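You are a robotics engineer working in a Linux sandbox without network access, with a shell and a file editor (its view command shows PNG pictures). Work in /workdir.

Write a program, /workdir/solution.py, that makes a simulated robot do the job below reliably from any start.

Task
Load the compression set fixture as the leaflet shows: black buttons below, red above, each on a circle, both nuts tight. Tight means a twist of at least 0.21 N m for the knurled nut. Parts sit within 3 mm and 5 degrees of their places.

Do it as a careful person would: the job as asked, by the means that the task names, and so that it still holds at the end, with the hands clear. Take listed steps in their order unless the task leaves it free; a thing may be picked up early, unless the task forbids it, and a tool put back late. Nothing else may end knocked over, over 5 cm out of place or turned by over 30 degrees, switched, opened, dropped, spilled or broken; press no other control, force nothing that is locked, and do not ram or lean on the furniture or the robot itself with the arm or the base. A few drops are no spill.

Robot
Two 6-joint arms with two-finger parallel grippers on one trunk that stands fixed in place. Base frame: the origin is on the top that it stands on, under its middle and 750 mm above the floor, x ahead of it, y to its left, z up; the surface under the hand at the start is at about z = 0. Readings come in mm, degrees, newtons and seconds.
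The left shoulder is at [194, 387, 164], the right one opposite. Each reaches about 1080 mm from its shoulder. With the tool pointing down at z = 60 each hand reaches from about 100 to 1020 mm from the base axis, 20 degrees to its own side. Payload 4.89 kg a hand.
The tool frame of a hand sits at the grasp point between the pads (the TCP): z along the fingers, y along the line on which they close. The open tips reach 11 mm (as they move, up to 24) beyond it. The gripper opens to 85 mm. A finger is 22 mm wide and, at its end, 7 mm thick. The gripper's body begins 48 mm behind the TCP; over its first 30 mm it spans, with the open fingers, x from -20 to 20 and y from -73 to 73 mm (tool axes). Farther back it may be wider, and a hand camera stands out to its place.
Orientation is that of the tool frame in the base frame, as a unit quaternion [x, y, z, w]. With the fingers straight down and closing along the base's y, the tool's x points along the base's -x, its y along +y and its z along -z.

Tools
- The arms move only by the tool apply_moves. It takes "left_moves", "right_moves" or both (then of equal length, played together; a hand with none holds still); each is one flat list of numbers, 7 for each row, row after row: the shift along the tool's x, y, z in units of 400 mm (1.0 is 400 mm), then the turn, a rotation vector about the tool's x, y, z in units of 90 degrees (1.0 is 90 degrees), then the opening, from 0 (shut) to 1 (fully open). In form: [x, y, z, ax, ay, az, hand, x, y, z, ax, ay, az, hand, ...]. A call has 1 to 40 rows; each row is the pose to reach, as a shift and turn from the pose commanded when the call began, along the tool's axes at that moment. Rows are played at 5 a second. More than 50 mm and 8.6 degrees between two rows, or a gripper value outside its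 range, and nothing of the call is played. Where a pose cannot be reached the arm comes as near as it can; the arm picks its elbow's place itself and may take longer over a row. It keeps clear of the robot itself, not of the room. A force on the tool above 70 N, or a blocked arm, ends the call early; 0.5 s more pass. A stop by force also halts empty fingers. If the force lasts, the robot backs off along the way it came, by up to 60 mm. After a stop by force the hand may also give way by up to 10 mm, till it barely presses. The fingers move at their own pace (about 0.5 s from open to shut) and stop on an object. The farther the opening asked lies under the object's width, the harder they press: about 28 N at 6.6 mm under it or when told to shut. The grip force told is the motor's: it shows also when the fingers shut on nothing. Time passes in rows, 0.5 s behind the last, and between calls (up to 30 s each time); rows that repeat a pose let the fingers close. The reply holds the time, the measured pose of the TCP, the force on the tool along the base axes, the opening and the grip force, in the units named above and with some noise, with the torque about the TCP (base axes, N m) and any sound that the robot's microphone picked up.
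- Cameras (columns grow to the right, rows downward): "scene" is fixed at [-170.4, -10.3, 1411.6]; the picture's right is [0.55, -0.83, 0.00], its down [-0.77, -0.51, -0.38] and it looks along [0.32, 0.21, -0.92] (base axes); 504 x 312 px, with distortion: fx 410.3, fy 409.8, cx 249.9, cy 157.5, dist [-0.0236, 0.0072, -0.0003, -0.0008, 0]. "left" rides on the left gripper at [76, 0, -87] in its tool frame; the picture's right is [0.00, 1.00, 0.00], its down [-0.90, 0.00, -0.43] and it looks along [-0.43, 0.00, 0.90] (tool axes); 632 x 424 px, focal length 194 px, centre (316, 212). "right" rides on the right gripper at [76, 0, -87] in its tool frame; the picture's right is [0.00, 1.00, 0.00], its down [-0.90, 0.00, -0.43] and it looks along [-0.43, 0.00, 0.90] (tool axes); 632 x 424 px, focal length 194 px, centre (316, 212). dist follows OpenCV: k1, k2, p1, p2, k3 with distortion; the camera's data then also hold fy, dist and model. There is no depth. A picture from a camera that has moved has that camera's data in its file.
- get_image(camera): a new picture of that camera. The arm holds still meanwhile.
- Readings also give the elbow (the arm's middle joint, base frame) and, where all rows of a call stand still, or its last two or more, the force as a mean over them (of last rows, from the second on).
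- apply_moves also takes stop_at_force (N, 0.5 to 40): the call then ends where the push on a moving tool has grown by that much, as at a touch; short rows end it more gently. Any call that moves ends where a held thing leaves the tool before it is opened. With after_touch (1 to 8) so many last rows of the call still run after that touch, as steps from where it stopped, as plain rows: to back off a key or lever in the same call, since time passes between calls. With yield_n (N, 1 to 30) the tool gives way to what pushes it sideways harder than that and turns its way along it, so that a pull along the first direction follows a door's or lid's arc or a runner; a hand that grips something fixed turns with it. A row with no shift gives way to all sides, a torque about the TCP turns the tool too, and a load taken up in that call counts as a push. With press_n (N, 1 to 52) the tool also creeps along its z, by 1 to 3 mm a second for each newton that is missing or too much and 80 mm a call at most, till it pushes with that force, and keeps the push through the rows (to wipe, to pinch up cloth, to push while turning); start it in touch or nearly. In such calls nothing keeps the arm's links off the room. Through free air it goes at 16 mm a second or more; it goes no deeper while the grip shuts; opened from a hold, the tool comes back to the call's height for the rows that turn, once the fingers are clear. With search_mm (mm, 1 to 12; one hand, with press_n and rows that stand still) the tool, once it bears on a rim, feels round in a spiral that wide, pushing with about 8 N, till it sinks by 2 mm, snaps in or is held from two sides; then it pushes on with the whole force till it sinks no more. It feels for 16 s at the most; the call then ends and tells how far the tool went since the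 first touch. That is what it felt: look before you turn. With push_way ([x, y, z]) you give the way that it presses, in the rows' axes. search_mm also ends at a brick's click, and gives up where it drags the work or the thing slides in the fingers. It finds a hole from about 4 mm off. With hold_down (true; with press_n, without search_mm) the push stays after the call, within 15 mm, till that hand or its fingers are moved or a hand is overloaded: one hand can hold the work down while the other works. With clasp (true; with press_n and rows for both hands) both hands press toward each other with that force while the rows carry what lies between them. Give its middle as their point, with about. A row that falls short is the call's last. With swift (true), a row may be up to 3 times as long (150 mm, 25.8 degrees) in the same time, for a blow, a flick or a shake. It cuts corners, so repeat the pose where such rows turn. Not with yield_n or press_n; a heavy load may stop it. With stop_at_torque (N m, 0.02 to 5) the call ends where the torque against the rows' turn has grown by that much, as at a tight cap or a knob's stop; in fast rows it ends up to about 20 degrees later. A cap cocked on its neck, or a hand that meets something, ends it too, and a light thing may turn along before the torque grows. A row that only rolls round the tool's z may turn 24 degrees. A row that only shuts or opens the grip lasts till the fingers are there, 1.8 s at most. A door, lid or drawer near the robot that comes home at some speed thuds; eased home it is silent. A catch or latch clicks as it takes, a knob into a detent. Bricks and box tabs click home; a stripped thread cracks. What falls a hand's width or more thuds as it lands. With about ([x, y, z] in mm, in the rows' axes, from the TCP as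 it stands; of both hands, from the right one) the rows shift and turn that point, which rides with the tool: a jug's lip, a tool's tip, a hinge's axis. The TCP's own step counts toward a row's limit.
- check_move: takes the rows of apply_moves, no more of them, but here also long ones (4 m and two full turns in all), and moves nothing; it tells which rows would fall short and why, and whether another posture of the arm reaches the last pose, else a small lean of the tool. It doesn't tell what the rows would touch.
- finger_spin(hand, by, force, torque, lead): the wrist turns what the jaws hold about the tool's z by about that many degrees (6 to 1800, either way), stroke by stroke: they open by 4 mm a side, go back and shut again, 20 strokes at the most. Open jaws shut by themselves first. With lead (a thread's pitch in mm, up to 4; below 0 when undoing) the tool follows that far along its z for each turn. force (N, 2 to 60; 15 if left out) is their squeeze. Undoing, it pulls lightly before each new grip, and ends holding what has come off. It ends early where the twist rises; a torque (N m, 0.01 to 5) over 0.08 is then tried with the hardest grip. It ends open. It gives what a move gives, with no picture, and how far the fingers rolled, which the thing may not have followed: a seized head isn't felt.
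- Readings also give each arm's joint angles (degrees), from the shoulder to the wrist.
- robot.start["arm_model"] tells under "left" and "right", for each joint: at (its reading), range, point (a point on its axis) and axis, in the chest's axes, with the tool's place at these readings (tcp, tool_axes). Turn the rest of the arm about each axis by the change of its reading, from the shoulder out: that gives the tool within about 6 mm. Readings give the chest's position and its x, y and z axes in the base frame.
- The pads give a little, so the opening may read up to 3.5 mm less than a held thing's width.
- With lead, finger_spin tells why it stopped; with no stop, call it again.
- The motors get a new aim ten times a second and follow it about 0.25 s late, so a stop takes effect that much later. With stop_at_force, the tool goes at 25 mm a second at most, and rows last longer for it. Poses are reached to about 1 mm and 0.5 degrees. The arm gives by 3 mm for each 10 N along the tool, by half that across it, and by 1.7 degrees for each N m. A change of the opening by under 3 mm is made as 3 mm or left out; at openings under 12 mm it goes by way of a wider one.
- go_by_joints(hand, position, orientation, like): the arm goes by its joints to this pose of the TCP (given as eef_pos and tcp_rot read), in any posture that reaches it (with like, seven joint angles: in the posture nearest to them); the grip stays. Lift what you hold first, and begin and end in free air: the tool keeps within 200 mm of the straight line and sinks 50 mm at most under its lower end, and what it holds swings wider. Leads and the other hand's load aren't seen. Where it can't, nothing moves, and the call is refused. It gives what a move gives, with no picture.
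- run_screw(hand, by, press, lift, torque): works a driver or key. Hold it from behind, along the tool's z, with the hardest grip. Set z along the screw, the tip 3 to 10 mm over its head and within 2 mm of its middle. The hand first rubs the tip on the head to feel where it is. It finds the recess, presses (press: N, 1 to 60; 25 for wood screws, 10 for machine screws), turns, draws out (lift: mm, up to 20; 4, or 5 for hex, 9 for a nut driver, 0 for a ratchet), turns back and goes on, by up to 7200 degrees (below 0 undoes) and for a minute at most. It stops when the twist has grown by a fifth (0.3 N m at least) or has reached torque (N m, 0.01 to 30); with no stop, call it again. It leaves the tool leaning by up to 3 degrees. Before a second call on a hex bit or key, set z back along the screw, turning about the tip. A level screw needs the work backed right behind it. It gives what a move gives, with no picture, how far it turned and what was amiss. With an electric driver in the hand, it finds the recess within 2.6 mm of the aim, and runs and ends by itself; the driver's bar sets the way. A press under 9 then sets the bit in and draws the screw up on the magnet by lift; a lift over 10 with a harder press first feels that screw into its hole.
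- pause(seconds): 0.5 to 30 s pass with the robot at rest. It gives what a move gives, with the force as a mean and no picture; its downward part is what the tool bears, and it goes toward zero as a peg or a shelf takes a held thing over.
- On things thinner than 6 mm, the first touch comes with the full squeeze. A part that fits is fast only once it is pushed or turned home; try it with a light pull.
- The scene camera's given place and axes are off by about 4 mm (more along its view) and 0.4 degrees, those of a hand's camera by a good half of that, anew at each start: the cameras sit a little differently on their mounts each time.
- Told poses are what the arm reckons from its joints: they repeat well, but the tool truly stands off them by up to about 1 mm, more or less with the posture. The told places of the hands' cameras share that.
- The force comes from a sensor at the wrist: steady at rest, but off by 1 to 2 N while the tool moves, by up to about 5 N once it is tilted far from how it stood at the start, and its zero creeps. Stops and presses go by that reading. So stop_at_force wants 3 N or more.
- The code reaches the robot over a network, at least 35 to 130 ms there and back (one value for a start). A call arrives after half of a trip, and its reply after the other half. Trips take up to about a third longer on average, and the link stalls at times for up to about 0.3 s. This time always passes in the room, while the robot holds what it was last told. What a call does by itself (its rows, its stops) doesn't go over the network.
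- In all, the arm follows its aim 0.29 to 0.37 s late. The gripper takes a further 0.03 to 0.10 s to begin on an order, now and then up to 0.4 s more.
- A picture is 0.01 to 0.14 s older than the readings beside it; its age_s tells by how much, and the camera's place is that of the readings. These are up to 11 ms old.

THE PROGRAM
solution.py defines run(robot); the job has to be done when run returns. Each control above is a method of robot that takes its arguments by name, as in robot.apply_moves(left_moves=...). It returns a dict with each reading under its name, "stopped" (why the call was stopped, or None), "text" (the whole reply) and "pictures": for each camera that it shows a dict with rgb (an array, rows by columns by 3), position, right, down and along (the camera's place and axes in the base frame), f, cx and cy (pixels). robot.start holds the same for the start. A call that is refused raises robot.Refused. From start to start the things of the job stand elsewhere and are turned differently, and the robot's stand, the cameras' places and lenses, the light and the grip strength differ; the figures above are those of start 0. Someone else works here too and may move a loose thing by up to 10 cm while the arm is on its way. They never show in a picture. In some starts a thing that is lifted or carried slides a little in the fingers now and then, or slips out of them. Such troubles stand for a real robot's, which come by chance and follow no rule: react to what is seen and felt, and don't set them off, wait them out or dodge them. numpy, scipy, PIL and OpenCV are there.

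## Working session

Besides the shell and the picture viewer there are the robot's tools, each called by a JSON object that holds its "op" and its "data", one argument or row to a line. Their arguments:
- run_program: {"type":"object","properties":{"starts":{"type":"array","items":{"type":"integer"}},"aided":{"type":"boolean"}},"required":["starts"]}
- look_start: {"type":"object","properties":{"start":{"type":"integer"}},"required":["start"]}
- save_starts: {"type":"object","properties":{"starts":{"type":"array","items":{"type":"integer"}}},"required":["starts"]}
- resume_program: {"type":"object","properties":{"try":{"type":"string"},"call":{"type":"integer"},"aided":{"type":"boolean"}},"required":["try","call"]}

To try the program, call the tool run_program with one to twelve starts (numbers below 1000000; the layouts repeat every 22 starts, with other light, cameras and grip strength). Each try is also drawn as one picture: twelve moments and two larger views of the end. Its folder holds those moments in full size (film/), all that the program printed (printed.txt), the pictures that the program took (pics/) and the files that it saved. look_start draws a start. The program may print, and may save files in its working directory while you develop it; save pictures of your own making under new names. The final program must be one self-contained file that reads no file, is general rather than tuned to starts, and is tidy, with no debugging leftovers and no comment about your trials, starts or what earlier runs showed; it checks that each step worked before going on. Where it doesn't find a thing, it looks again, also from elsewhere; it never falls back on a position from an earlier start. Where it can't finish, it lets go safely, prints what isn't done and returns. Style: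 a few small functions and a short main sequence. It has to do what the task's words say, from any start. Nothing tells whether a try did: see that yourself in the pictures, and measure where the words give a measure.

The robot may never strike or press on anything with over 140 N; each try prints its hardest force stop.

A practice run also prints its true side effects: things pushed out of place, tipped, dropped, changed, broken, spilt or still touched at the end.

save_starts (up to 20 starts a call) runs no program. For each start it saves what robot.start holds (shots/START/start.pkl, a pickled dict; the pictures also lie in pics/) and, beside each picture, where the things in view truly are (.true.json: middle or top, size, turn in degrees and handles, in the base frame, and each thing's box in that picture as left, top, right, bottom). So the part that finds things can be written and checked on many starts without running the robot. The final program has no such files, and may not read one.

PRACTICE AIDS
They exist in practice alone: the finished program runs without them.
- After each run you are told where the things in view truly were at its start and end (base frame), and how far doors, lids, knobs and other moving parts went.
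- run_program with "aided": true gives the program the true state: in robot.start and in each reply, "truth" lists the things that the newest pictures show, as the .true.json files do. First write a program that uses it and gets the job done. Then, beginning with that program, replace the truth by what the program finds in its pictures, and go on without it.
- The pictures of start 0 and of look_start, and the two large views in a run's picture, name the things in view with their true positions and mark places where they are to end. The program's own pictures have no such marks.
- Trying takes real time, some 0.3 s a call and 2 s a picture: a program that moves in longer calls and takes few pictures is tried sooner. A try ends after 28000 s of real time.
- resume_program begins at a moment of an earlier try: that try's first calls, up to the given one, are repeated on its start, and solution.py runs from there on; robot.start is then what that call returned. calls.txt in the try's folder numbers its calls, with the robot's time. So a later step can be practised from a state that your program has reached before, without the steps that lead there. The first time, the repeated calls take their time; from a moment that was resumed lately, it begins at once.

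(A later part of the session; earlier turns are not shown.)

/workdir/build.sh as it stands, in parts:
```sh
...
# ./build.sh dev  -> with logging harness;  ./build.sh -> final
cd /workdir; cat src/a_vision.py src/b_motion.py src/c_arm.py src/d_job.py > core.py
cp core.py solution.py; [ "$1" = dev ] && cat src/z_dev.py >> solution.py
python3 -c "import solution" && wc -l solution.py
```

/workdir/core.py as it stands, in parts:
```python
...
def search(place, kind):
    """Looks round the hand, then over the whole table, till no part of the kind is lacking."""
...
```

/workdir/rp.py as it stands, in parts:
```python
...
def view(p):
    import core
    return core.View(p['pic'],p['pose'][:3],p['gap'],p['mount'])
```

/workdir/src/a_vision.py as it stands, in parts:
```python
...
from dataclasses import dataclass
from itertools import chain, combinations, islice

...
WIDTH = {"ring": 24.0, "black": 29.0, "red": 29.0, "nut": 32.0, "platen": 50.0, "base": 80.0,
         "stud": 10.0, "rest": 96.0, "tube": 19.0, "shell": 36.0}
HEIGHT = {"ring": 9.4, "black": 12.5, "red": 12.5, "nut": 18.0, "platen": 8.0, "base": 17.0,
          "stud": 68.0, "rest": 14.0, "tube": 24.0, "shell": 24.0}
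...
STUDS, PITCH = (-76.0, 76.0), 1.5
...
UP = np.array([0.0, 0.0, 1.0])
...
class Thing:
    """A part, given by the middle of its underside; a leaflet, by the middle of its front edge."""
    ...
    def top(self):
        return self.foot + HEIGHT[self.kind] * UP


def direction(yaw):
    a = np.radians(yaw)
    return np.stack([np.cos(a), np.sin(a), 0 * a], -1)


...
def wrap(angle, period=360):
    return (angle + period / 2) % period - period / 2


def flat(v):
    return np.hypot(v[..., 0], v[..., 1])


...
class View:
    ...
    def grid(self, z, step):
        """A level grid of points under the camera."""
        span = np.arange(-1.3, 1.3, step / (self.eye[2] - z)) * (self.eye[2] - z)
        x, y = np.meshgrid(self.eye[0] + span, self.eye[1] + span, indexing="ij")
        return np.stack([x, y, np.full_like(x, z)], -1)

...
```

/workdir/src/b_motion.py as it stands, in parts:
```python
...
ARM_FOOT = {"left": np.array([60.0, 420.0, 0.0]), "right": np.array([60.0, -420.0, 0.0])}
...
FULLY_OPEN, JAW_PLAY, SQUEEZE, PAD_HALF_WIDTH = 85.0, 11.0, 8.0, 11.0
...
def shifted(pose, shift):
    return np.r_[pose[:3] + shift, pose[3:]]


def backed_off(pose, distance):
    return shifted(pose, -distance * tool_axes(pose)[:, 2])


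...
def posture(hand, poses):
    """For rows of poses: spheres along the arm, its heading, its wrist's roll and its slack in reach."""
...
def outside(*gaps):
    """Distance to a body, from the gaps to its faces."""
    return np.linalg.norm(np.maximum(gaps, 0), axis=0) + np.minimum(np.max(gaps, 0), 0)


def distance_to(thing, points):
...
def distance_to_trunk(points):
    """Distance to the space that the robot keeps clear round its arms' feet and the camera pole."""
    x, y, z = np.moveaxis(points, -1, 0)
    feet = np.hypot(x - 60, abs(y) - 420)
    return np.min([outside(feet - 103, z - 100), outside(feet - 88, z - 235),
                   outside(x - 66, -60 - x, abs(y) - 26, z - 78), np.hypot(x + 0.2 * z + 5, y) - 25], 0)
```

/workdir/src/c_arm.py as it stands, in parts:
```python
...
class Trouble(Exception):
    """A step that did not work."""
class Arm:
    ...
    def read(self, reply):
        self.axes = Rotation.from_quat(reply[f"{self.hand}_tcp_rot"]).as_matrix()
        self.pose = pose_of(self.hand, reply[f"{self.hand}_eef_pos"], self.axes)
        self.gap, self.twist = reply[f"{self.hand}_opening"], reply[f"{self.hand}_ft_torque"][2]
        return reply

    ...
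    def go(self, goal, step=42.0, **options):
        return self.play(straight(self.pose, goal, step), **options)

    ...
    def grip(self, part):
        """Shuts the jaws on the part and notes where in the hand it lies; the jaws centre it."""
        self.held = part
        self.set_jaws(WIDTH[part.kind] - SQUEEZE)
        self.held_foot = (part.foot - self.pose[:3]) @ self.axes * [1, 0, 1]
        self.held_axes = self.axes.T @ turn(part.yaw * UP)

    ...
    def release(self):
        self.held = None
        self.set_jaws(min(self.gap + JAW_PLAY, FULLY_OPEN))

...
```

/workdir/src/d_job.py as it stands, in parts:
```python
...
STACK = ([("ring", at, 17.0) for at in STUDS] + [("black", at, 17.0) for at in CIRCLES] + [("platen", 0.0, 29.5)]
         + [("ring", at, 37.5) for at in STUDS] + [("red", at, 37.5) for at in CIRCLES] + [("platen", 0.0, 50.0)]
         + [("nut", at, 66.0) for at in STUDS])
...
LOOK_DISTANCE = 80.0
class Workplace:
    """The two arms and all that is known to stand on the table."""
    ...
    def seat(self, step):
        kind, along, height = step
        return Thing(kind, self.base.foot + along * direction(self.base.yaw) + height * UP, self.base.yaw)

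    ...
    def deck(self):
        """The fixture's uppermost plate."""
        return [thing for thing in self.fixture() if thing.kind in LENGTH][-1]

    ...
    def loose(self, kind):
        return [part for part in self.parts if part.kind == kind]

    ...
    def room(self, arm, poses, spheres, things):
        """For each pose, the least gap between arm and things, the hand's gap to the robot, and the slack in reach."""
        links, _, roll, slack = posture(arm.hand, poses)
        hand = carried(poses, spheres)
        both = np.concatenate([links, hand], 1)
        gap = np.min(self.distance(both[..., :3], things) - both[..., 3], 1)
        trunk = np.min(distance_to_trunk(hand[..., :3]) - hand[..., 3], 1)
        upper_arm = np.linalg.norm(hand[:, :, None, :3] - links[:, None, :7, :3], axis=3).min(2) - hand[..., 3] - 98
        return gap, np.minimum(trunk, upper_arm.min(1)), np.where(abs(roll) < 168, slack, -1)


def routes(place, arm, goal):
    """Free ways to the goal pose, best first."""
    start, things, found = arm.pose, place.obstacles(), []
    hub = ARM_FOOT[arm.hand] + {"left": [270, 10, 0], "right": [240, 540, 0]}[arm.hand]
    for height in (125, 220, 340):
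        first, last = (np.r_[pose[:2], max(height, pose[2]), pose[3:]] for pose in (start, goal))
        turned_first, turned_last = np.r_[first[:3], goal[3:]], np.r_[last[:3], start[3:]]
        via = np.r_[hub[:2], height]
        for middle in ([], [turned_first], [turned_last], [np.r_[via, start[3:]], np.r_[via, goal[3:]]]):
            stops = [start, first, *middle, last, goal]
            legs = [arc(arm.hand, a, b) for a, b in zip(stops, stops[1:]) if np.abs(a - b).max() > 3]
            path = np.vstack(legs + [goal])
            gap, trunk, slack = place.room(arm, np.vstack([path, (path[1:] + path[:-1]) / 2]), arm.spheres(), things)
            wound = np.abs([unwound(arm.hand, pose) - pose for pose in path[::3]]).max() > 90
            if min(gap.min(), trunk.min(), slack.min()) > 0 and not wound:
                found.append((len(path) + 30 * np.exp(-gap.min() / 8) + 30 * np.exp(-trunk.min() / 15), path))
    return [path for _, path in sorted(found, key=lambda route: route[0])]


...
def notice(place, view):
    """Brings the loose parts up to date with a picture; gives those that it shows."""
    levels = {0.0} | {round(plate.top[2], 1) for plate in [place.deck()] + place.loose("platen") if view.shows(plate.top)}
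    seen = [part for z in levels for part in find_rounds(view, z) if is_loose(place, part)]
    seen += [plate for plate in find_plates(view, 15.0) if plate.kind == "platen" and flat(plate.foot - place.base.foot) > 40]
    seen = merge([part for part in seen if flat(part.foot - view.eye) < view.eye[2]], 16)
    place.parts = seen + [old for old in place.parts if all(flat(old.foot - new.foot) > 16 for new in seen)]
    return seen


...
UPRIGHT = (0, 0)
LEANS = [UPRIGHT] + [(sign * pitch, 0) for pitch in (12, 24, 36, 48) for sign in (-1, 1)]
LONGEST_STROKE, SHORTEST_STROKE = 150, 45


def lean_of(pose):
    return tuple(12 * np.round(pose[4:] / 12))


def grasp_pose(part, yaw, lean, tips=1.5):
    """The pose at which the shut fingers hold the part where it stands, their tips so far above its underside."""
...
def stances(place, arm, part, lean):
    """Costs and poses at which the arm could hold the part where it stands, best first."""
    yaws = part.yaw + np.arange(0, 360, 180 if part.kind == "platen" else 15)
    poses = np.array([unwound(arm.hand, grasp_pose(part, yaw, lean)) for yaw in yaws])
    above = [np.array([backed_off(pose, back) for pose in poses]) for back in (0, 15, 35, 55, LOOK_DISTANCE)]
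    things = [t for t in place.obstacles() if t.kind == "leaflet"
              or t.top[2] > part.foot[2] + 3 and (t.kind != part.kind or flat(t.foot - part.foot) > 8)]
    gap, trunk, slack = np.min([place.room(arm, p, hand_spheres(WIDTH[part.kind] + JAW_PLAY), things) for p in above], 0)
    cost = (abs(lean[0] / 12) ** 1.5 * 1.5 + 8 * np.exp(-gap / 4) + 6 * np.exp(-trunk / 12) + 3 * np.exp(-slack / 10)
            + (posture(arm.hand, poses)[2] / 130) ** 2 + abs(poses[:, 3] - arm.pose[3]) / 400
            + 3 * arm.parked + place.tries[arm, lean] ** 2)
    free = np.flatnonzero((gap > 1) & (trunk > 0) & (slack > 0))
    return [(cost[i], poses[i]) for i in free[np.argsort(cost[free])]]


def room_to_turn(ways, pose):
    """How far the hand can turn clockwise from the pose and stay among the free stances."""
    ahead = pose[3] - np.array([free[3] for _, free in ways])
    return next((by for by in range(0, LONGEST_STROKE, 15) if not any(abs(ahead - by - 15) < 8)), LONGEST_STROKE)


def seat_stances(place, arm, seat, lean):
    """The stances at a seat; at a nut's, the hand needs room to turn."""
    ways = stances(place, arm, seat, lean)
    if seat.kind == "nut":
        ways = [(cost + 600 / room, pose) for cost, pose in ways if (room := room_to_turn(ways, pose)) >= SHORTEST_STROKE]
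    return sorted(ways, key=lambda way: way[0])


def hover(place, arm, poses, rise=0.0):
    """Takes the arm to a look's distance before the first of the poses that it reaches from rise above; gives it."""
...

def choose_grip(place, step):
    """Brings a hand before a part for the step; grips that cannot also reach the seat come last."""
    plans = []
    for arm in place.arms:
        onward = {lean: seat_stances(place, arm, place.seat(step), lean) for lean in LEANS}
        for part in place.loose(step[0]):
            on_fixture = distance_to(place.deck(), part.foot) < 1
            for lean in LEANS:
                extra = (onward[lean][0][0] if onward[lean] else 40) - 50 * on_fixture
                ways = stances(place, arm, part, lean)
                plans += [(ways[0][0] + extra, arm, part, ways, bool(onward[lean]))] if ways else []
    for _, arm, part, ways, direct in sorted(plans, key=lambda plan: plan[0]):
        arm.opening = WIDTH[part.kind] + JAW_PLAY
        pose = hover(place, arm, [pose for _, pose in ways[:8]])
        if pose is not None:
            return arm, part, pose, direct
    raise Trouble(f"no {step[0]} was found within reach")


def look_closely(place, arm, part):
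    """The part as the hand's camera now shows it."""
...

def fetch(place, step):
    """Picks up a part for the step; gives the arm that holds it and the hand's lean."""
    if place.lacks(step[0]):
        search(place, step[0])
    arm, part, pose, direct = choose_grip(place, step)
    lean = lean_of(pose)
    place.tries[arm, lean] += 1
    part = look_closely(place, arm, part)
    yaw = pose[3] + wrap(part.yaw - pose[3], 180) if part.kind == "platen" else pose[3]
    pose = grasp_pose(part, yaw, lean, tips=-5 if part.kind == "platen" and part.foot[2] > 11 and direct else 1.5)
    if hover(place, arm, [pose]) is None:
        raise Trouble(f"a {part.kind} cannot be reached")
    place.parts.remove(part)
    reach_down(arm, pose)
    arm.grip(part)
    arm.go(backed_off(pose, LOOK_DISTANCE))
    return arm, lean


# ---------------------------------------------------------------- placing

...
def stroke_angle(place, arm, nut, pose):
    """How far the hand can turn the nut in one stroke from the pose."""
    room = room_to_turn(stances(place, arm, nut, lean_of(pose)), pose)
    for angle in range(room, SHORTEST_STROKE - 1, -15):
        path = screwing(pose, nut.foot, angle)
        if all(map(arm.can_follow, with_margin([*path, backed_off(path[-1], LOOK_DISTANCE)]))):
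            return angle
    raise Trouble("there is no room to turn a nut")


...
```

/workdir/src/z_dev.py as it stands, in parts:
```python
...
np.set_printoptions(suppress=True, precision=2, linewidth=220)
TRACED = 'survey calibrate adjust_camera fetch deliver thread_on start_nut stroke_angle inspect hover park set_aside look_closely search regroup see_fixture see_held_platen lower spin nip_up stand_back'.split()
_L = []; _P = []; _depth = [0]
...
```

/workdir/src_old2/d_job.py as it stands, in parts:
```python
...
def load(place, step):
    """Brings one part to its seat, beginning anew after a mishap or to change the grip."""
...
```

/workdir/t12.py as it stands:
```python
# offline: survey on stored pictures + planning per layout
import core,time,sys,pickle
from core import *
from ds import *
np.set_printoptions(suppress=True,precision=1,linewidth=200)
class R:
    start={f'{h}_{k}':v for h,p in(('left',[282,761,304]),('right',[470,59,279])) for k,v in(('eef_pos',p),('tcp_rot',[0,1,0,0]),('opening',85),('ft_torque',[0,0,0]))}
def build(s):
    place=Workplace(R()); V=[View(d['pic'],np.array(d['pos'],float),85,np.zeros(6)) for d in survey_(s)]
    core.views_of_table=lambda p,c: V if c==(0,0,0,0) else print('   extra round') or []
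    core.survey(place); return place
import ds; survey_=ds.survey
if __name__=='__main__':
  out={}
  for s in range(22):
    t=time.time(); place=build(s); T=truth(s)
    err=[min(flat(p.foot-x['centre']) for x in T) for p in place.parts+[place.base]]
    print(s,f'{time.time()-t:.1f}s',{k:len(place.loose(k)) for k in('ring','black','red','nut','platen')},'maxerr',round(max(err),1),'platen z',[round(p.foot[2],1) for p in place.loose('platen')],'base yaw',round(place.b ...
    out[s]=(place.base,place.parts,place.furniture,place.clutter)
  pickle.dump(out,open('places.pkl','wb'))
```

View /workdir/v/a.png

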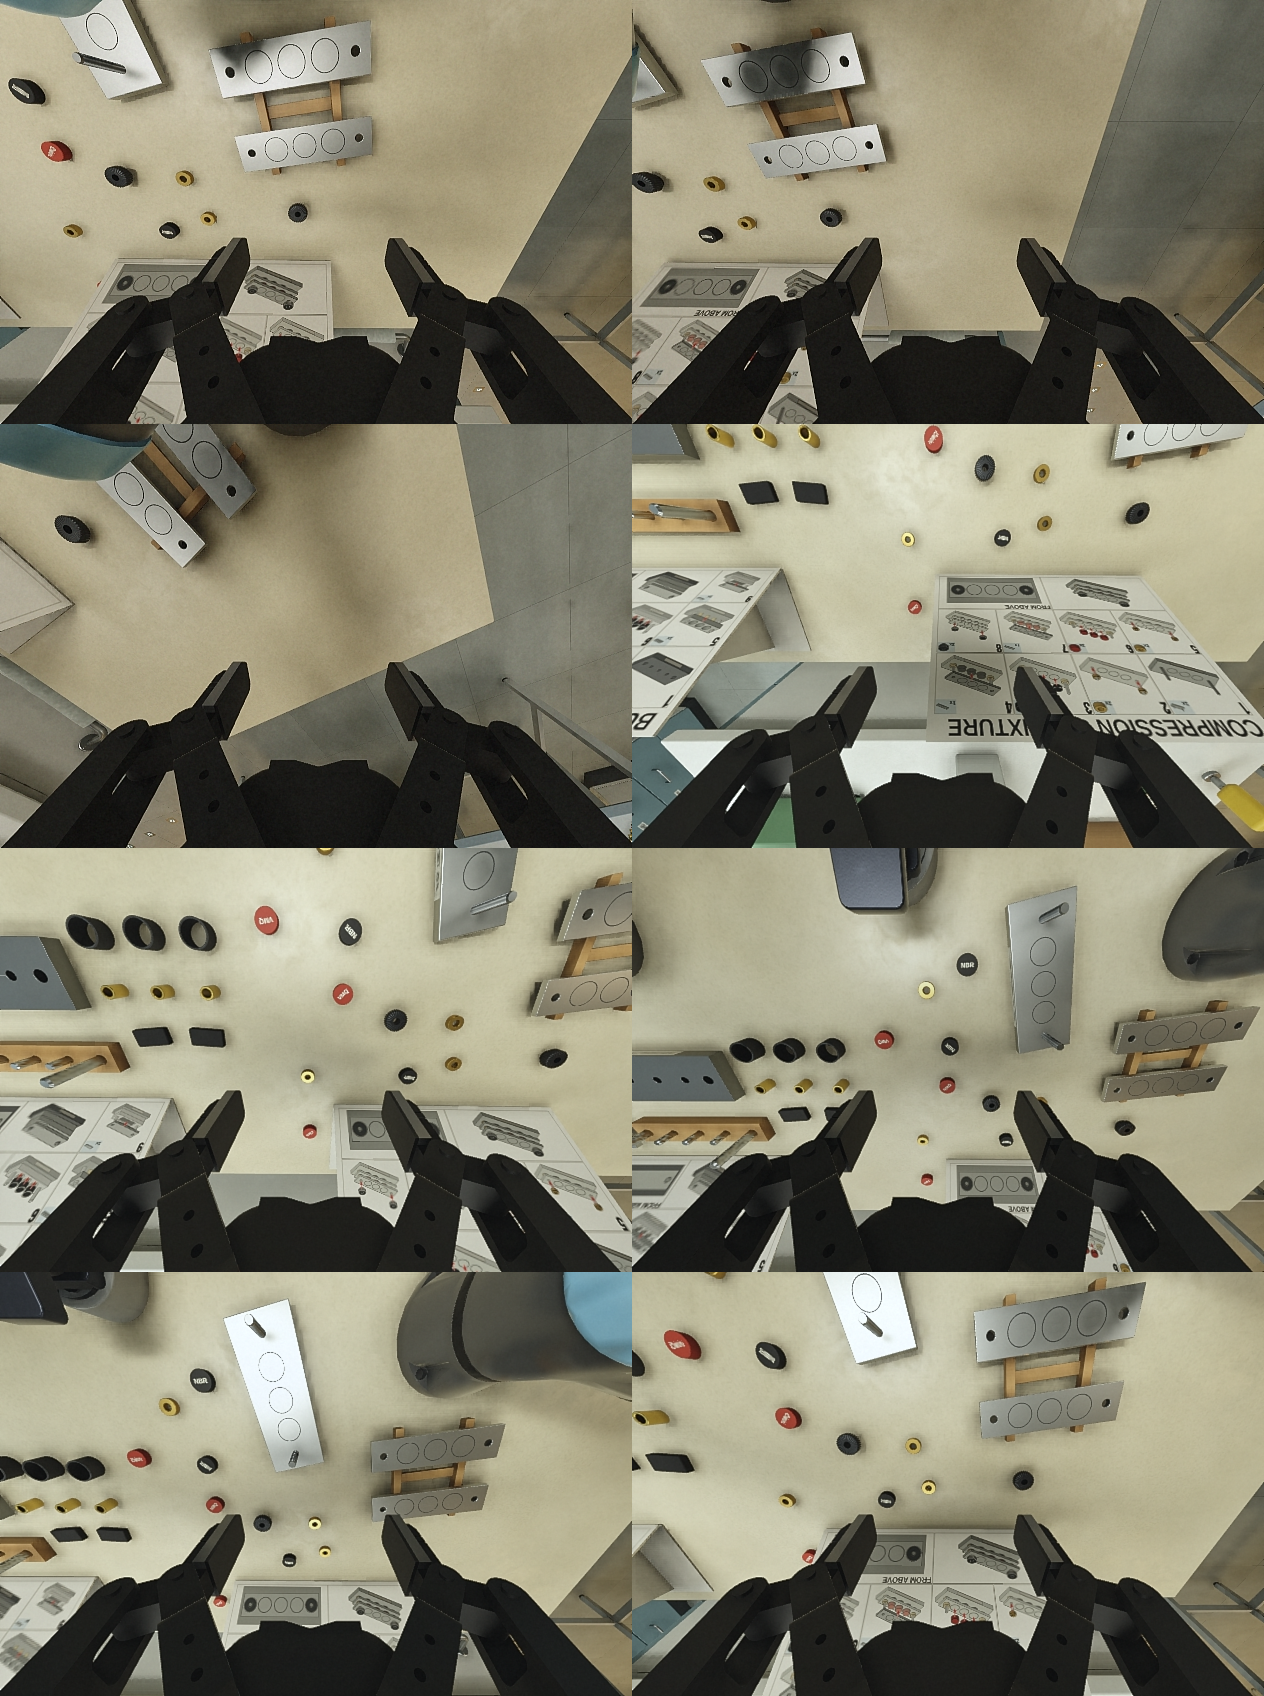

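```bash
cd /workdir; cp -r src src_old3; python3 - <<'E'
import re
def sub(f,a,b):
    s=open(f).read(); assert s.count(a)==1,(f,a,s.count(a)); open(f,'w').write(s.replace(a,b))
A,B,C,D='src/a_vision.py','src/b_motion.py','src/c_arm.py','src/d_job.py'
sub(A,'''        span = np.arange(-1.3, 1.3, step / (self.eye[2] - z)) * (self.eye[2] - z)
''','''        half = 1.3 * max(self.eye[2] - z, 150)
        span = np.arange(-half, half, step)
''')
sub(D,'flat(part.foot - view.eye) < view.eye[2]], 16)','flat(part.foot - view.eye) < max(view.eye[2], 185)], 16)')
sub(B,'''    """Distance to the space that the robot keeps clear round its arms' feet and the camera pole."""''','''    """Distance to the arms' feet and the camera pole; close by, the robot's own check has the last word."""''')
sub(B,'outside(feet - 103, z - 100), outside(feet - 88, z - 235)','outside(feet - 87, z - 100), outside(feet - 72, z - 235)')
sub(D,'hand[..., 3] - 98','hand[..., 3] - 82')
sub(D,'30 * np.exp(-trunk.min() / 15), path','90 * np.exp(-trunk.min() / 15), path')
sub(D,'''LEANS = [UPRIGHT] + [(sign * pitch, 0) for pitch in (12, 24, 36, 48) for sign in (-1, 1)]
LONGEST_STROKE, SHORTEST_STROKE = 150, 45
''','''LEANS = [(pitch, 0) for pitch in range(-36, 49, 12)]
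STROKES = np.arange(45, 151, 15)  # how far the hand may turn a nut before it grips anew
PLATEN_END = 70.0
''')
sub(D,'''    cost = (abs(lean[0] / 12) ** 1.5 * 1.5 + 8 * np.exp(-gap / 4) + 6 * np.exp(-trunk / 12) + 3 * np.exp(-slack / 10)
            + (posture(arm.hand, poses)[2] / 130) ** 2 + abs(poses[:, 3] - arm.pose[3]) / 400
''','''    cost = (8 * np.exp(-gap / 4) + 23 * np.exp(-trunk / 12) + 3 * np.exp(-slack / 10) + 1.5 * max(lean[0] / 12, -lean[0] / 8) ** 1.5
            + (posture(arm.hand, poses)[2] / 130) ** 2 + abs(poses[:, 3] - arm.pose[3]) / 400
''')
sub(D,'''def room_to_turn(ways, pose):
    """How far the hand can turn clockwise from the pose and stay among the free stances."""
    ahead = pose[3] - np.array([free[3] for _, free in ways])
    return next((by for by in range(0, LONGEST_STROKE, 15) if not any(abs(ahead - by - 15) < 8)), LONGEST_STROKE)
''','''def best_stroke(ways, pose):
    """Cost and angle of the best clockwise turn from the pose that stays among the free stances."""
    costs = {round((pose[3] - free[3]) / 15): cost for cost, free in ways}
    return min((max(costs.get(i, np.inf) for i in range(angle // 15 + 1)) + 600 / angle, angle) for angle in STROKES)
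''')
sub(D,'''        ways = [(cost + 600 / room, pose) for cost, pose in ways if (room := room_to_turn(ways, pose)) >= SHORTEST_STROKE]
''','''        ways = [(cost, pose) for _, pose in ways if (cost := best_stroke(ways, pose)[0]) < np.inf]
''')
sub(D,'''    room = room_to_turn(stances(place, arm, nut, lean_of(pose)), pose)
    for angle in range(room, SHORTEST_STROKE - 1, -15):
''','''    _, planned = best_stroke(stances(place, arm, nut, lean_of(pose)), pose)
    for angle in STROKES[STROKES <= planned][::-1]:
''')
sub(D,'''            return angle
    raise Trouble("there is no room''','''            return int(angle)
    place.tries[arm, lean_of(pose)] += 5
    raise Trouble("there is no room''')
sub(D,'''def choose_grip(place, step):
    """Brings a hand before a part for the step; grips that cannot also reach the seat come last."""
    plans = []
    for arm in place.arms:
        onward = {lean: seat_stances(place, arm, place.seat(step), lean) for lean in LEANS}
        for part in place.loose(step[0]):
            on_fixture = distance_to(place.deck(), part.foot) < 1
            for lean in LEANS:
                extra = (onward[lean][0][0] if onward[lean] else 40) - 50 * on_fixture
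                ways = stances(place, arm, part, lean)
                plans += [(ways[0][0] + extra, arm, part, ways, bool(onward[lean]))] if ways else []
    for _, arm, part, ways, direct in sorted(plans, key=lambda plan: plan[0]):
        arm.opening = WIDTH[part.kind] + JAW_PLAY
        pose = hover(place, arm, [pose for _, pose in ways[:8]])
        if pose is not None:
            return arm, part, pose, direct
    raise Trouble(f"no {step[0]} was found within reach")
''','''def grips(place, step):
    """Ways to take a part for the step; those that do not lead straight to the seat cost more."""
    for arm, lean in product(place.arms, LEANS):
        onward = seat_stances(place, arm, place.seat(step), lean)
        for part, along in product(place.loose(step[0]), (0, -PLATEN_END, PLATEN_END) if step[0] == "platen" else [0]):
            off_centre, direct = along * direction(part.yaw), bool(onward) and not along
            extra = onward[0][0] if direct else 50 + abs(along) / 2
            on_fixture = distance_to(place.deck(), part.foot) < 1
            if ways := stances(place, arm, part.moved(off_centre), lean):
                yield ways[0][0] + extra - 80 * on_fixture, [pose for _, pose in ways[:8]], arm, part, off_centre, direct


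def choose_grip(place, step):
    """Brings a hand before the part that is best to take for the step."""
    for _, poses, arm, *grip in sorted(grips(place, step), key=lambda grip: grip[0]):
        arm.opening = WIDTH[step[0]] + JAW_PLAY
        pose = hover(place, arm, poses)
        if pose is not None:
            place.tries[arm, lean_of(pose)] += 1
            return arm, pose, *grip
    raise Trouble(f"no {step[0]} was found within reach")
''')
sub(D,'''    arm, part, pose, direct = choose_grip(place, step)
    lean = lean_of(pose)
    place.tries[arm, lean] += 1
    part = look_closely(place, arm, part)
    yaw = pose[3] + wrap(part.yaw - pose[3], 180) if part.kind == "platen" else pose[3]
    pose = grasp_pose(part, yaw, lean, tips=-5 if part.kind == "platen" and part.foot[2] > 11 and direct else 1.5)
''','''    arm, pose, part, off_centre, direct = choose_grip(place, step)
    part, lean = look_closely(place, arm, part), lean_of(pose)
    yaw = pose[3] + wrap(part.yaw - pose[3], 180) if part.kind == "platen" else pose[3]
    on_rest = part.kind == "platen" and part.foot[2] > HEIGHT["rest"] - 3
    pose = grasp_pose(part.moved(off_centre), yaw, lean, tips=-5 if on_rest and direct else 1.5)
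''')
sub(D,'''    arm.grip(part)
    arm.go(backed_off(pose, LOOK_DISTANCE))
''','''    arm.grip(part)
    if off_centre.any():
        draw_out(place, arm)
        raise Trouble("a platen lies too near the robot to be lifted")
    arm.go(backed_off(pose, LOOK_DISTANCE))
''')
sub(D,'''def fetch(place, step):
''','''def draw_out(place, arm):
    """Slides the platen that is held by one end sideways, away from the nearer arm's foot."""
    platen = arm.held
    outward = min((platen.foot - foot for foot in ARM_FOOT.values()), key=flat)
    shift = 50 * max(direction(platen.yaw + np.array([90, -90])), key=lambda across: across @ outward)
    arm.go(shifted(arm.pose, shift), step=5, stop_at_force=20)
    arm.release()
    place.parts.append(platen.moved(shift))


def fetch(place, step):
''')
sub(A,'from itertools import chain, combinations, islice','from itertools import chain, combinations, islice, product')
sub(A,'''        return self.foot + HEIGHT[self.kind] * UP
''','''        return self.foot + HEIGHT[self.kind] * UP

    def moved(self, shift):
        return Thing(self.kind, self.foot + shift, self.yaw)
''')
sub('src/z_dev.py',"lower spin nip_up","lower draw_out spin nip_up")
E
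cat > t13.py <<'E'
# offline planning table per layout
from t12 import *
PL=pickle.load(open('places.pkl','rb'))
for s in map(int,sys.argv[1:] or range(22)):
    place=Workplace(R()); place.base,place.parts,place.furniture,place.clutter=PL[s]
    for a in place.arms: a.parked=False
    out=[];t=time.time()
    for step in STACK:
        best=list(grips(place,step))
        if not best: out.append(step[0]+':NONE')
        else:
            c,poses,arm,part,off,direct=min(best,key=lambda x:x[0]); place.parts.remove(part); out.append(f"{arm.hand[0]}{int(poses[0][4]) or ''}{'DRAG' if off.any() else '' if direct else 'RELAY'}:{c:.0f}")
        place.loaded.append(step)
    sp=[min([(round(w[0][0]),a.hand[0]+str(l[0]),int(best_stroke(stances(place,a,n,l),w[0][1])[1])) for a in place.arms for l in LEANS for w in [seat_stances(place,a,n,l)] if w] or [None]) for at in STUDS for n in [place.seat(("nut",at,58))]]
    print(s,' '.join(out),sp,f'{time.time()-t:.0f}s',flush=True)
E
./build.sh dev; (python3 t13.py 0 1 2 3 4 5 6 7 8 9 10 > a.txt &  python3 t13.py 11 12 13 14 15 16 17 18 19 20 21 > b.txt; wait); cat a.txt b.txt
```

```text
1240 solution.py
0 l:1 r:1 r:0 r:1 r:2 l:1 l:0 r:1 r:0 r:1 r:1 r12:5 l:5 r:5 [(5, 'l0', 150), (5, 'r0', 150)] 14s
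1 r:10 r:1 r:9 r:2 r:2 l24:13 r:11 l12:4 r:7 r:2 r:1 l24:12 r:22 l12:12 [(21, 'r0', 60), (5, 'r0', 150)] 13s
2 r:1 l:0 r:0 r:0 r:1 l:1 r:1 l:0 r:0 r:1 r:1 l:1 r:5 r:11 [(5, 'r0', 150), (5, 'l0', 150)] 14s
3 r:1 r:1 r:0 r:3 r:15 l:3 r:1 r:1 r:0 l:1 r-12:15 l:2 r:6 l36:23 [(6, 'r0', 150), (5, 'l0', 150)] 14s
4 r:1 r:1 r:0 r:1 r-12:13 l12:6 r:1 l:1 r:1 r:2 r12:5 l:5 r:6 l:5 [(6, 'r0', 150), (5, 'l0', 150)] 15s
5 l:1 l:1 r:0 r:1 r:1 l:1 l:2 r:5 r:1 r:1 r:2 l:4 l:5 r:5 [(5, 'l0', 150), (5, 'l0', 150)] 14s
6 r:1 l:1 r:1 r:1 l:0 l:1 r:1 l:1 r:1 r:1 r:2 l:2 r:5 l:5 [(5, 'r0', 150), (5, 'l0', 150)] 14s
7 l:1 r:1 l:0 r:1 r:1 l12:5 l:0 r:1 l:0 r:1 r-12:19 l12:7 l:5 r:6 [(5, 'l0', 150), (6, 'r0', 150)] 14s
8 r:1 r:1 r:0 r:0 r:2 r:2 r:1 r:2 r:0 r:0 r-12:6 r36:38 r:5 l:7 [(5, 'r0', 150), (5, 'r0', 150)] 13s
9 l:1 r:1 r:0 r:0 r:1 l:1 l:1 r:1 r:0 r:1 r:1 r12:4 l:5 r:11 [(5, 'l0', 150), (5, 'l0', 150)] 13s
10 l:0 r:1 r:0 r:0 r:1 l:1 r:1 r:1 r:0 r:1 r:4 l:2 r:5 r:7 [(5, 'l0', 150), (5, 'r0', 150)] 13s
11 r:1 l:1 r:0 r:0 r:1 l:5 r:1 r-12:8 r:0 r:0 r:0 l:4 r:5 r:5 [(5, 'r0', 150), (5, 'l0', 150)] 13s
12 l:1 r:2 r:0 r:1 r:2 l:1 l:1 r:1 l:0 r:1 r:5 l12:5 r:5 r:5 [(5, 'l0', 150), (5, 'l0', 150)] 13s
13 r:1 r:3 r:1 r:1 r:5 l:5 r:1 l12:4 r:1 r:1 r:1 l12:5 l:5 l12:12 [(5, 'l0', 150), (10, 'r-12', 90)] 14s
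14 r:1 r:1 r:0 r:0 r:4 l:3 l:1 r:3 r:0 r:0 r:1 l:1 l:5 r:6 [(5, 'l0', 150), (6, 'r0', 150)] 14s
15 l:1 r:1 l:0 r:0 r:1 l:1 l:0 r:1 l:0 r:0 r-12:8 l:2 l:5 l:10 [(5, 'l0', 150), (5, 'r0', 150)] 13s
16 r:1 l:1 r:0 r:0 r:1 l:1 r:5 r:8 r:0 r:0 r:0 l:2 r:5 r:5 [(5, 'r0', 150), (5, 'l0', 150)] 14s
17 r:1 l:2 r:0 r:0 r:1 l:2 r:1 ring:NONE r:0 r:0 r:0 l:2 l:5 r-12:16 [(5, 'l0', 150), (6, 'l0', 135)] 12s
18 r:1 r:4 r:0 r:0 r:0 l:3 r-12:11 ring:NONE r:0 r:0 r:1 l:5 r:5 r:8 [(5, 'l0', 150), (6, 'r0', 150)] 12s
19 r:1 r:1 r:0 r:0 r-12:11 l:4 l:1 r-12:16 r:0 r:0 r:0 l:4 l:5 r:6 [(5, 'l0', 150), (6, 'r0', 150)] 14s
20 r:1 r:1 r:0 r:0 r:1 l:3 r-12:8 r-12:11 r:1 r:1 l:1 l:5 l:8 r-12:15 [(6, 'r0', 150), (5, 'l0', 150)] 14s
21 r:1 l:0 r:0 r:1 r:4 l:1 r:1 r:1 r:0 r:0 r:0 l:1 r:5 r:13 [(5, 'r0', 150), (5, 'l0', 150)] 15s
```

{"op": "run_program", "data": {
  "starts": [30,23],
  "aided": true
}}

```text
start 30: the program ran to its end; ended at 1293 s after 663 calls; force stops 0; side effects: none; picture: runs/017_start30/film.png
truly, at the start (base frame, mm): fixture base middle [138.0, 194.0, 34.0], turned 13.0 degrees; set button middle [448.0, 186.0, 6.0], turned -99.0 degrees; set button middle [235.0, 65.0, 6.0], turned -131.0 degrees; set button middle [114.0, 88.0, 6.0], turned 92.0 degrees; spacer ring middle [425.0, 261.0, 5.0], turned 73.0 degrees; spacer ring middle [147.0, 31.0, 5.0], turned 85.0 degrees; platen middle [205.0, 420.0, 18.0], turned -82.0 degrees; set button middle [311.0, 61.0, 6.0], turned 136.0 degrees; set button middle [583.0, 12.0, 6.0], turned 131.0 degrees; set button middle [224.0, -41.0, 6.0], turned -80.0 degrees; spacer ring middle [451.0, 9.0, 5.0], turned 121.0 degrees; spacer ring middle [352.0, 240.0, 5.0], turned 76.0 degrees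; platen middle [300.0, 433.0, 18.0], turned -82.0 degrees; knurled nut middle [409.0, 419.0, 9.0], turned 30.0 degrees; knurled nut middle [348.0, 143.0, 9.0], turned 75.0 degrees; leaflet middle [611.0, 268.0, 133.0], turned -90.0 degrees
truly, at the end (base frame, mm): fixture base middle [138.0, 193.0, 34.0], turned 13.0 degrees; set button middle [138.0, 193.0, 23.0], turned 169.0 degrees; set button middle [99.0, 184.0, 23.0], turned 152.0 degrees; set button middle [175.0, 201.0, 23.0], turned -134.0 degrees; spacer ring middle [64.0, 176.0, 22.0], turned -48.0 degrees; spacer ring middle [212.0, 210.0, 41.0], turned 9.0 degrees; platen middle [138.0, 193.0, 54.0], turned -167.0 degrees; set button middle [100.0, 184.0, 44.0], turned 89.0 degrees; set button middle [176.0, 202.0, 43.0], turned 69.0 degrees; set button middle [138.0, 193.0, 44.0], turned -97.0 degrees; spacer ring middle [212.0, 210.0, 22.0], turned 104.0 degrees; spacer ring middle [64.0, 176.0, 43.0], turned 148.0 degrees; platen middle [137.0, 193.0, 33.0], turned -167.0 degrees; knurled nut middle [212.0, 210.0, 66.0], turned 120.0 degrees; knurled nut middle [64.0, 176.0, 68.0], turned 23.0 degrees; guide pin middle [415.0, -326.0, 50.0], turned -90.0 degrees
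Not finished, with 14 of 14 parts on the fixture: a nut cannot be reached.
loaded 14 sim 1293s calls 663 pics 92 real 2075s

start 23: the program ran to its end; ended at 1154 s after 847 calls; force stops 0; side effects: cs nut1 is still touched; picture: runs/017_start23/film.png
truly, at the start (base frame, mm): fixture base middle [211.0, 367.0, 34.0], turned -71.0 degrees; set button middle [216.0, 87.0, 6.0], turned -178.0 degrees; set button middle [556.0, 132.0, 6.0], turned -134.0 degrees; set button middle [335.0, 73.0, 6.0], turned 136.0 degrees; spacer ring middle [456.0, 346.0, 5.0], turned -45.0 degrees; spacer ring middle [450.0, 415.0, 5.0], turned 100.0 degrees; set button middle [331.0, 374.0, 6.0], turned 153.0 degrees; set button middle [114.0, 220.0, 6.0], turned 178.0 degrees; set button middle [401.0, 116.0, 6.0], turned 115.0 degrees; spacer ring middle [222.0, 219.0, 5.0], turned 27.0 degrees; spacer ring middle [384.0, 177.0, 5.0], turned -74.0 degrees; platen middle [310.0, 613.0, 18.0], turned -86.0 degrees; knurled nut middle [399.0, 403.0, 9.0], turned -88.0 degrees; knurled nut middle [434.0, 515.0, 9.0], turned -151.0 degrees; leaflet middle [606.0, 403.0, 133.0], turned -89.0 degrees; rubber charge middle [380.0, -52.0, 6.0], turned -94.0 degrees
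truly, at the end (base frame, mm): fixture base middle [205.0, 372.0, 34.0], turned -75.0 degrees; spacer ring middle [225.0, 298.0, 22.0], turned 42.0 degrees; platen middle [204.0, 372.0, 54.0], turned 105.0 degrees; platen middle [204.0, 372.0, 33.0], turned 105.0 degrees; knurled nut middle [375.0, 376.0, 9.0], turned -89.0 degrees; knurled nut middle [185.0, 445.0, 76.0], turned 93.0 degrees; plate rest middle [262.0, 610.0, 7.0], turned -86.0 degrees; guide pin middle [415.0, -226.0, 50.0], turned -90.0 degrees; leaflet middle [599.0, -360.0, 133.0], turned -90.0 degrees; core pin middle [415.0, -278.0, 26.0], turned -90.0 degrees; core pin middle [415.0, -330.0, 26.0], turned -90.0 degrees; guide pin middle [415.0, -434.0, 50.0], turned -90.0 degrees; core pin middle [415.0, -382.0, 26.0], turned -90.0 degrees; pin block middle [415.0, -330.0, 10.0], turned -90.0 degrees; mould base middle [290.0, -330.0, 12.0], turned -90.0 degrees; rubber charge middle [380.0, -140.0, 6.0], turned -85.0 degrees
Not finished, with 13 of 14 parts on the fixture: the arm was stopped on its way.
loaded 13 sim 1154s calls 847 pics 116 real 1239s
```

```bash
cd /workdir; cat > sm.py <<'E'
import sys,re,glob
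# one line per event of note
for d in sorted(glob.glob(f'runs/{sys.argv[1]}*'),key=lambda d:(d[:8],int(d.split('start')[1]))):
    L=open(d+'/log.txt').read().split('\n'); cur=''; ev=[]; pk=[]; sp=[]; n=0
    for i,l in enumerate(L):
        s=l.strip()
        if s.startswith('> fetch'): cur=s[9:].replace('.00','')
        if s.startswith('> spin'): cur='spin'
        if s.startswith('!! TROUBLE'): ev.append(f'   {cur} L{i+1} {s[11:]}')
        elif any(k in s for k in('> search','REFUSED','passed its limit','blocked','sound','Traceback','left the tool','fell short','Error')): ev.append(f'   {cur} L{i+1} {s[:24]}..{s[-80:] if len(s)>60 else s[24:]}')
        if s.startswith(('> thread_on','> start_nut')): n=0; kind=s.split()[3][0]
        if "'stop_at_force': 6" in s: n+=1
        if s.startswith(('< thread_on','< start_nut')) and n: pk.append(f'{kind}{n}')
        m=re.search(r'< spin \((\w+),(\S+)\)',s)
        if m: sp.append(f"{float(m[2]):.0f}{'T' if m[1]=='True' else ''}")
    print('==',d[5:],f"L{int(d.split('start')[1])%22}",'pushes',*pk,'| spins',*sp,'| checks failed',sum(' check ' in l for l in L), '| lost fixture',sum('see_fixture' in l and 'False' in l for l in L))
    for e in ev[:25]: print(e)
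E
python3 sm.py 017
```

```text
== 017_start23 L1 pushes r1 r1 p1 r1 r1 p1 n2 | spins | checks failed 172 | lost fixture 12
   (ring,-76,17) L94 the seat of a ring cannot be reached
   (ring,-76,17) L143 the seat of a ring cannot be reached
   (ring,-76,17) L193 the seat of a ring cannot be reached
   (ring,-76,17) L239 the seat of a ring cannot be reached
   (ring,-76,17) L282 the seat of a ring cannot be reached
   (ring,76,17) L359 #252 t326 l13  [272.3, 2.. 16.0 0.1 heard: thud stopped in row 9 (left hand): the held thing left the tool
   (ring,76,17) L360 a ring did not stay in the hand
   (ring,76,17) L367 > search  ring..
   (black,-40,17) L454 the seat of a black cannot be reached
   (ring,-76,37.50) L663 the seat of a ring cannot be reached
   (ring,-76,37.50) L714 the seat of a ring cannot be reached
   (ring,-76,37.50) L767 the seat of a ring cannot be reached
   (ring,-76,37.50) L813 the seat of a ring cannot be reached
   (ring,-76,37.50) L860 the seat of a ring cannot be reached
   (nut,-76,66) L1171 the seat of a nut cannot be reached
   (nut,-76,66) L1208 the seat of a nut cannot be reached
   (nut,76,66) L1271 #808 t1111 l18  [212.3, .. so far: 49 N stops so far: 1 stopped in row 15 (left hand): the arm was blocked
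   (nut,76,66) L1272 the arm was stopped on its way
   (nut,76,66) L1281 #813 t1117 l22  [210.2, ..opped in row 2 (left hand): the arm was blocked (upper arm on something outside)
   (nut,76,66) L1282 the arm was stopped on its way
   (nut,76,66) L1291 #818 t1122 l22  [208.1, ..opped in row 2 (left hand): the arm was blocked (upper arm on something outside)
   (nut,76,66) L1292 the arm was stopped on its way
   (nut,76,66) L1301 #823 t1128 l22  [206.3, ..opped in row 2 (left hand): the arm was blocked (upper arm on something outside)
   (nut,76,66) L1302 the arm was stopped on its way
   (nut,76,66) L1311 #828 t1134 l22  [205.5, ..opped in row 2 (left hand): the arm was blocked (upper arm on something outside)
== 017_start30 L8 pushes r1 r1 p1 r1 r1 p1 n2 n2 | spins 1050 1050 1050 936 809 710 | checks failed 12 | lost fixture 6
   (platen,0,50) L481 a platen cannot be reached
   (platen,0,50) L517 a platen lies too near the robot to be lifted
   (nut,76,66) L618 something is in the fingers' way
   (nut,76,66) L634 something is in the fingers' way
   spin L926 a nut cannot be reached
   spin L933 a nut cannot be reached
   spin L940 a nut cannot be reached
   spin L947 a nut cannot be reached
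   spin L954 a nut cannot be reached
   spin L961 a nut cannot be reached
   spin L968 a nut cannot be reached
   spin L975 a nut cannot be reached
```

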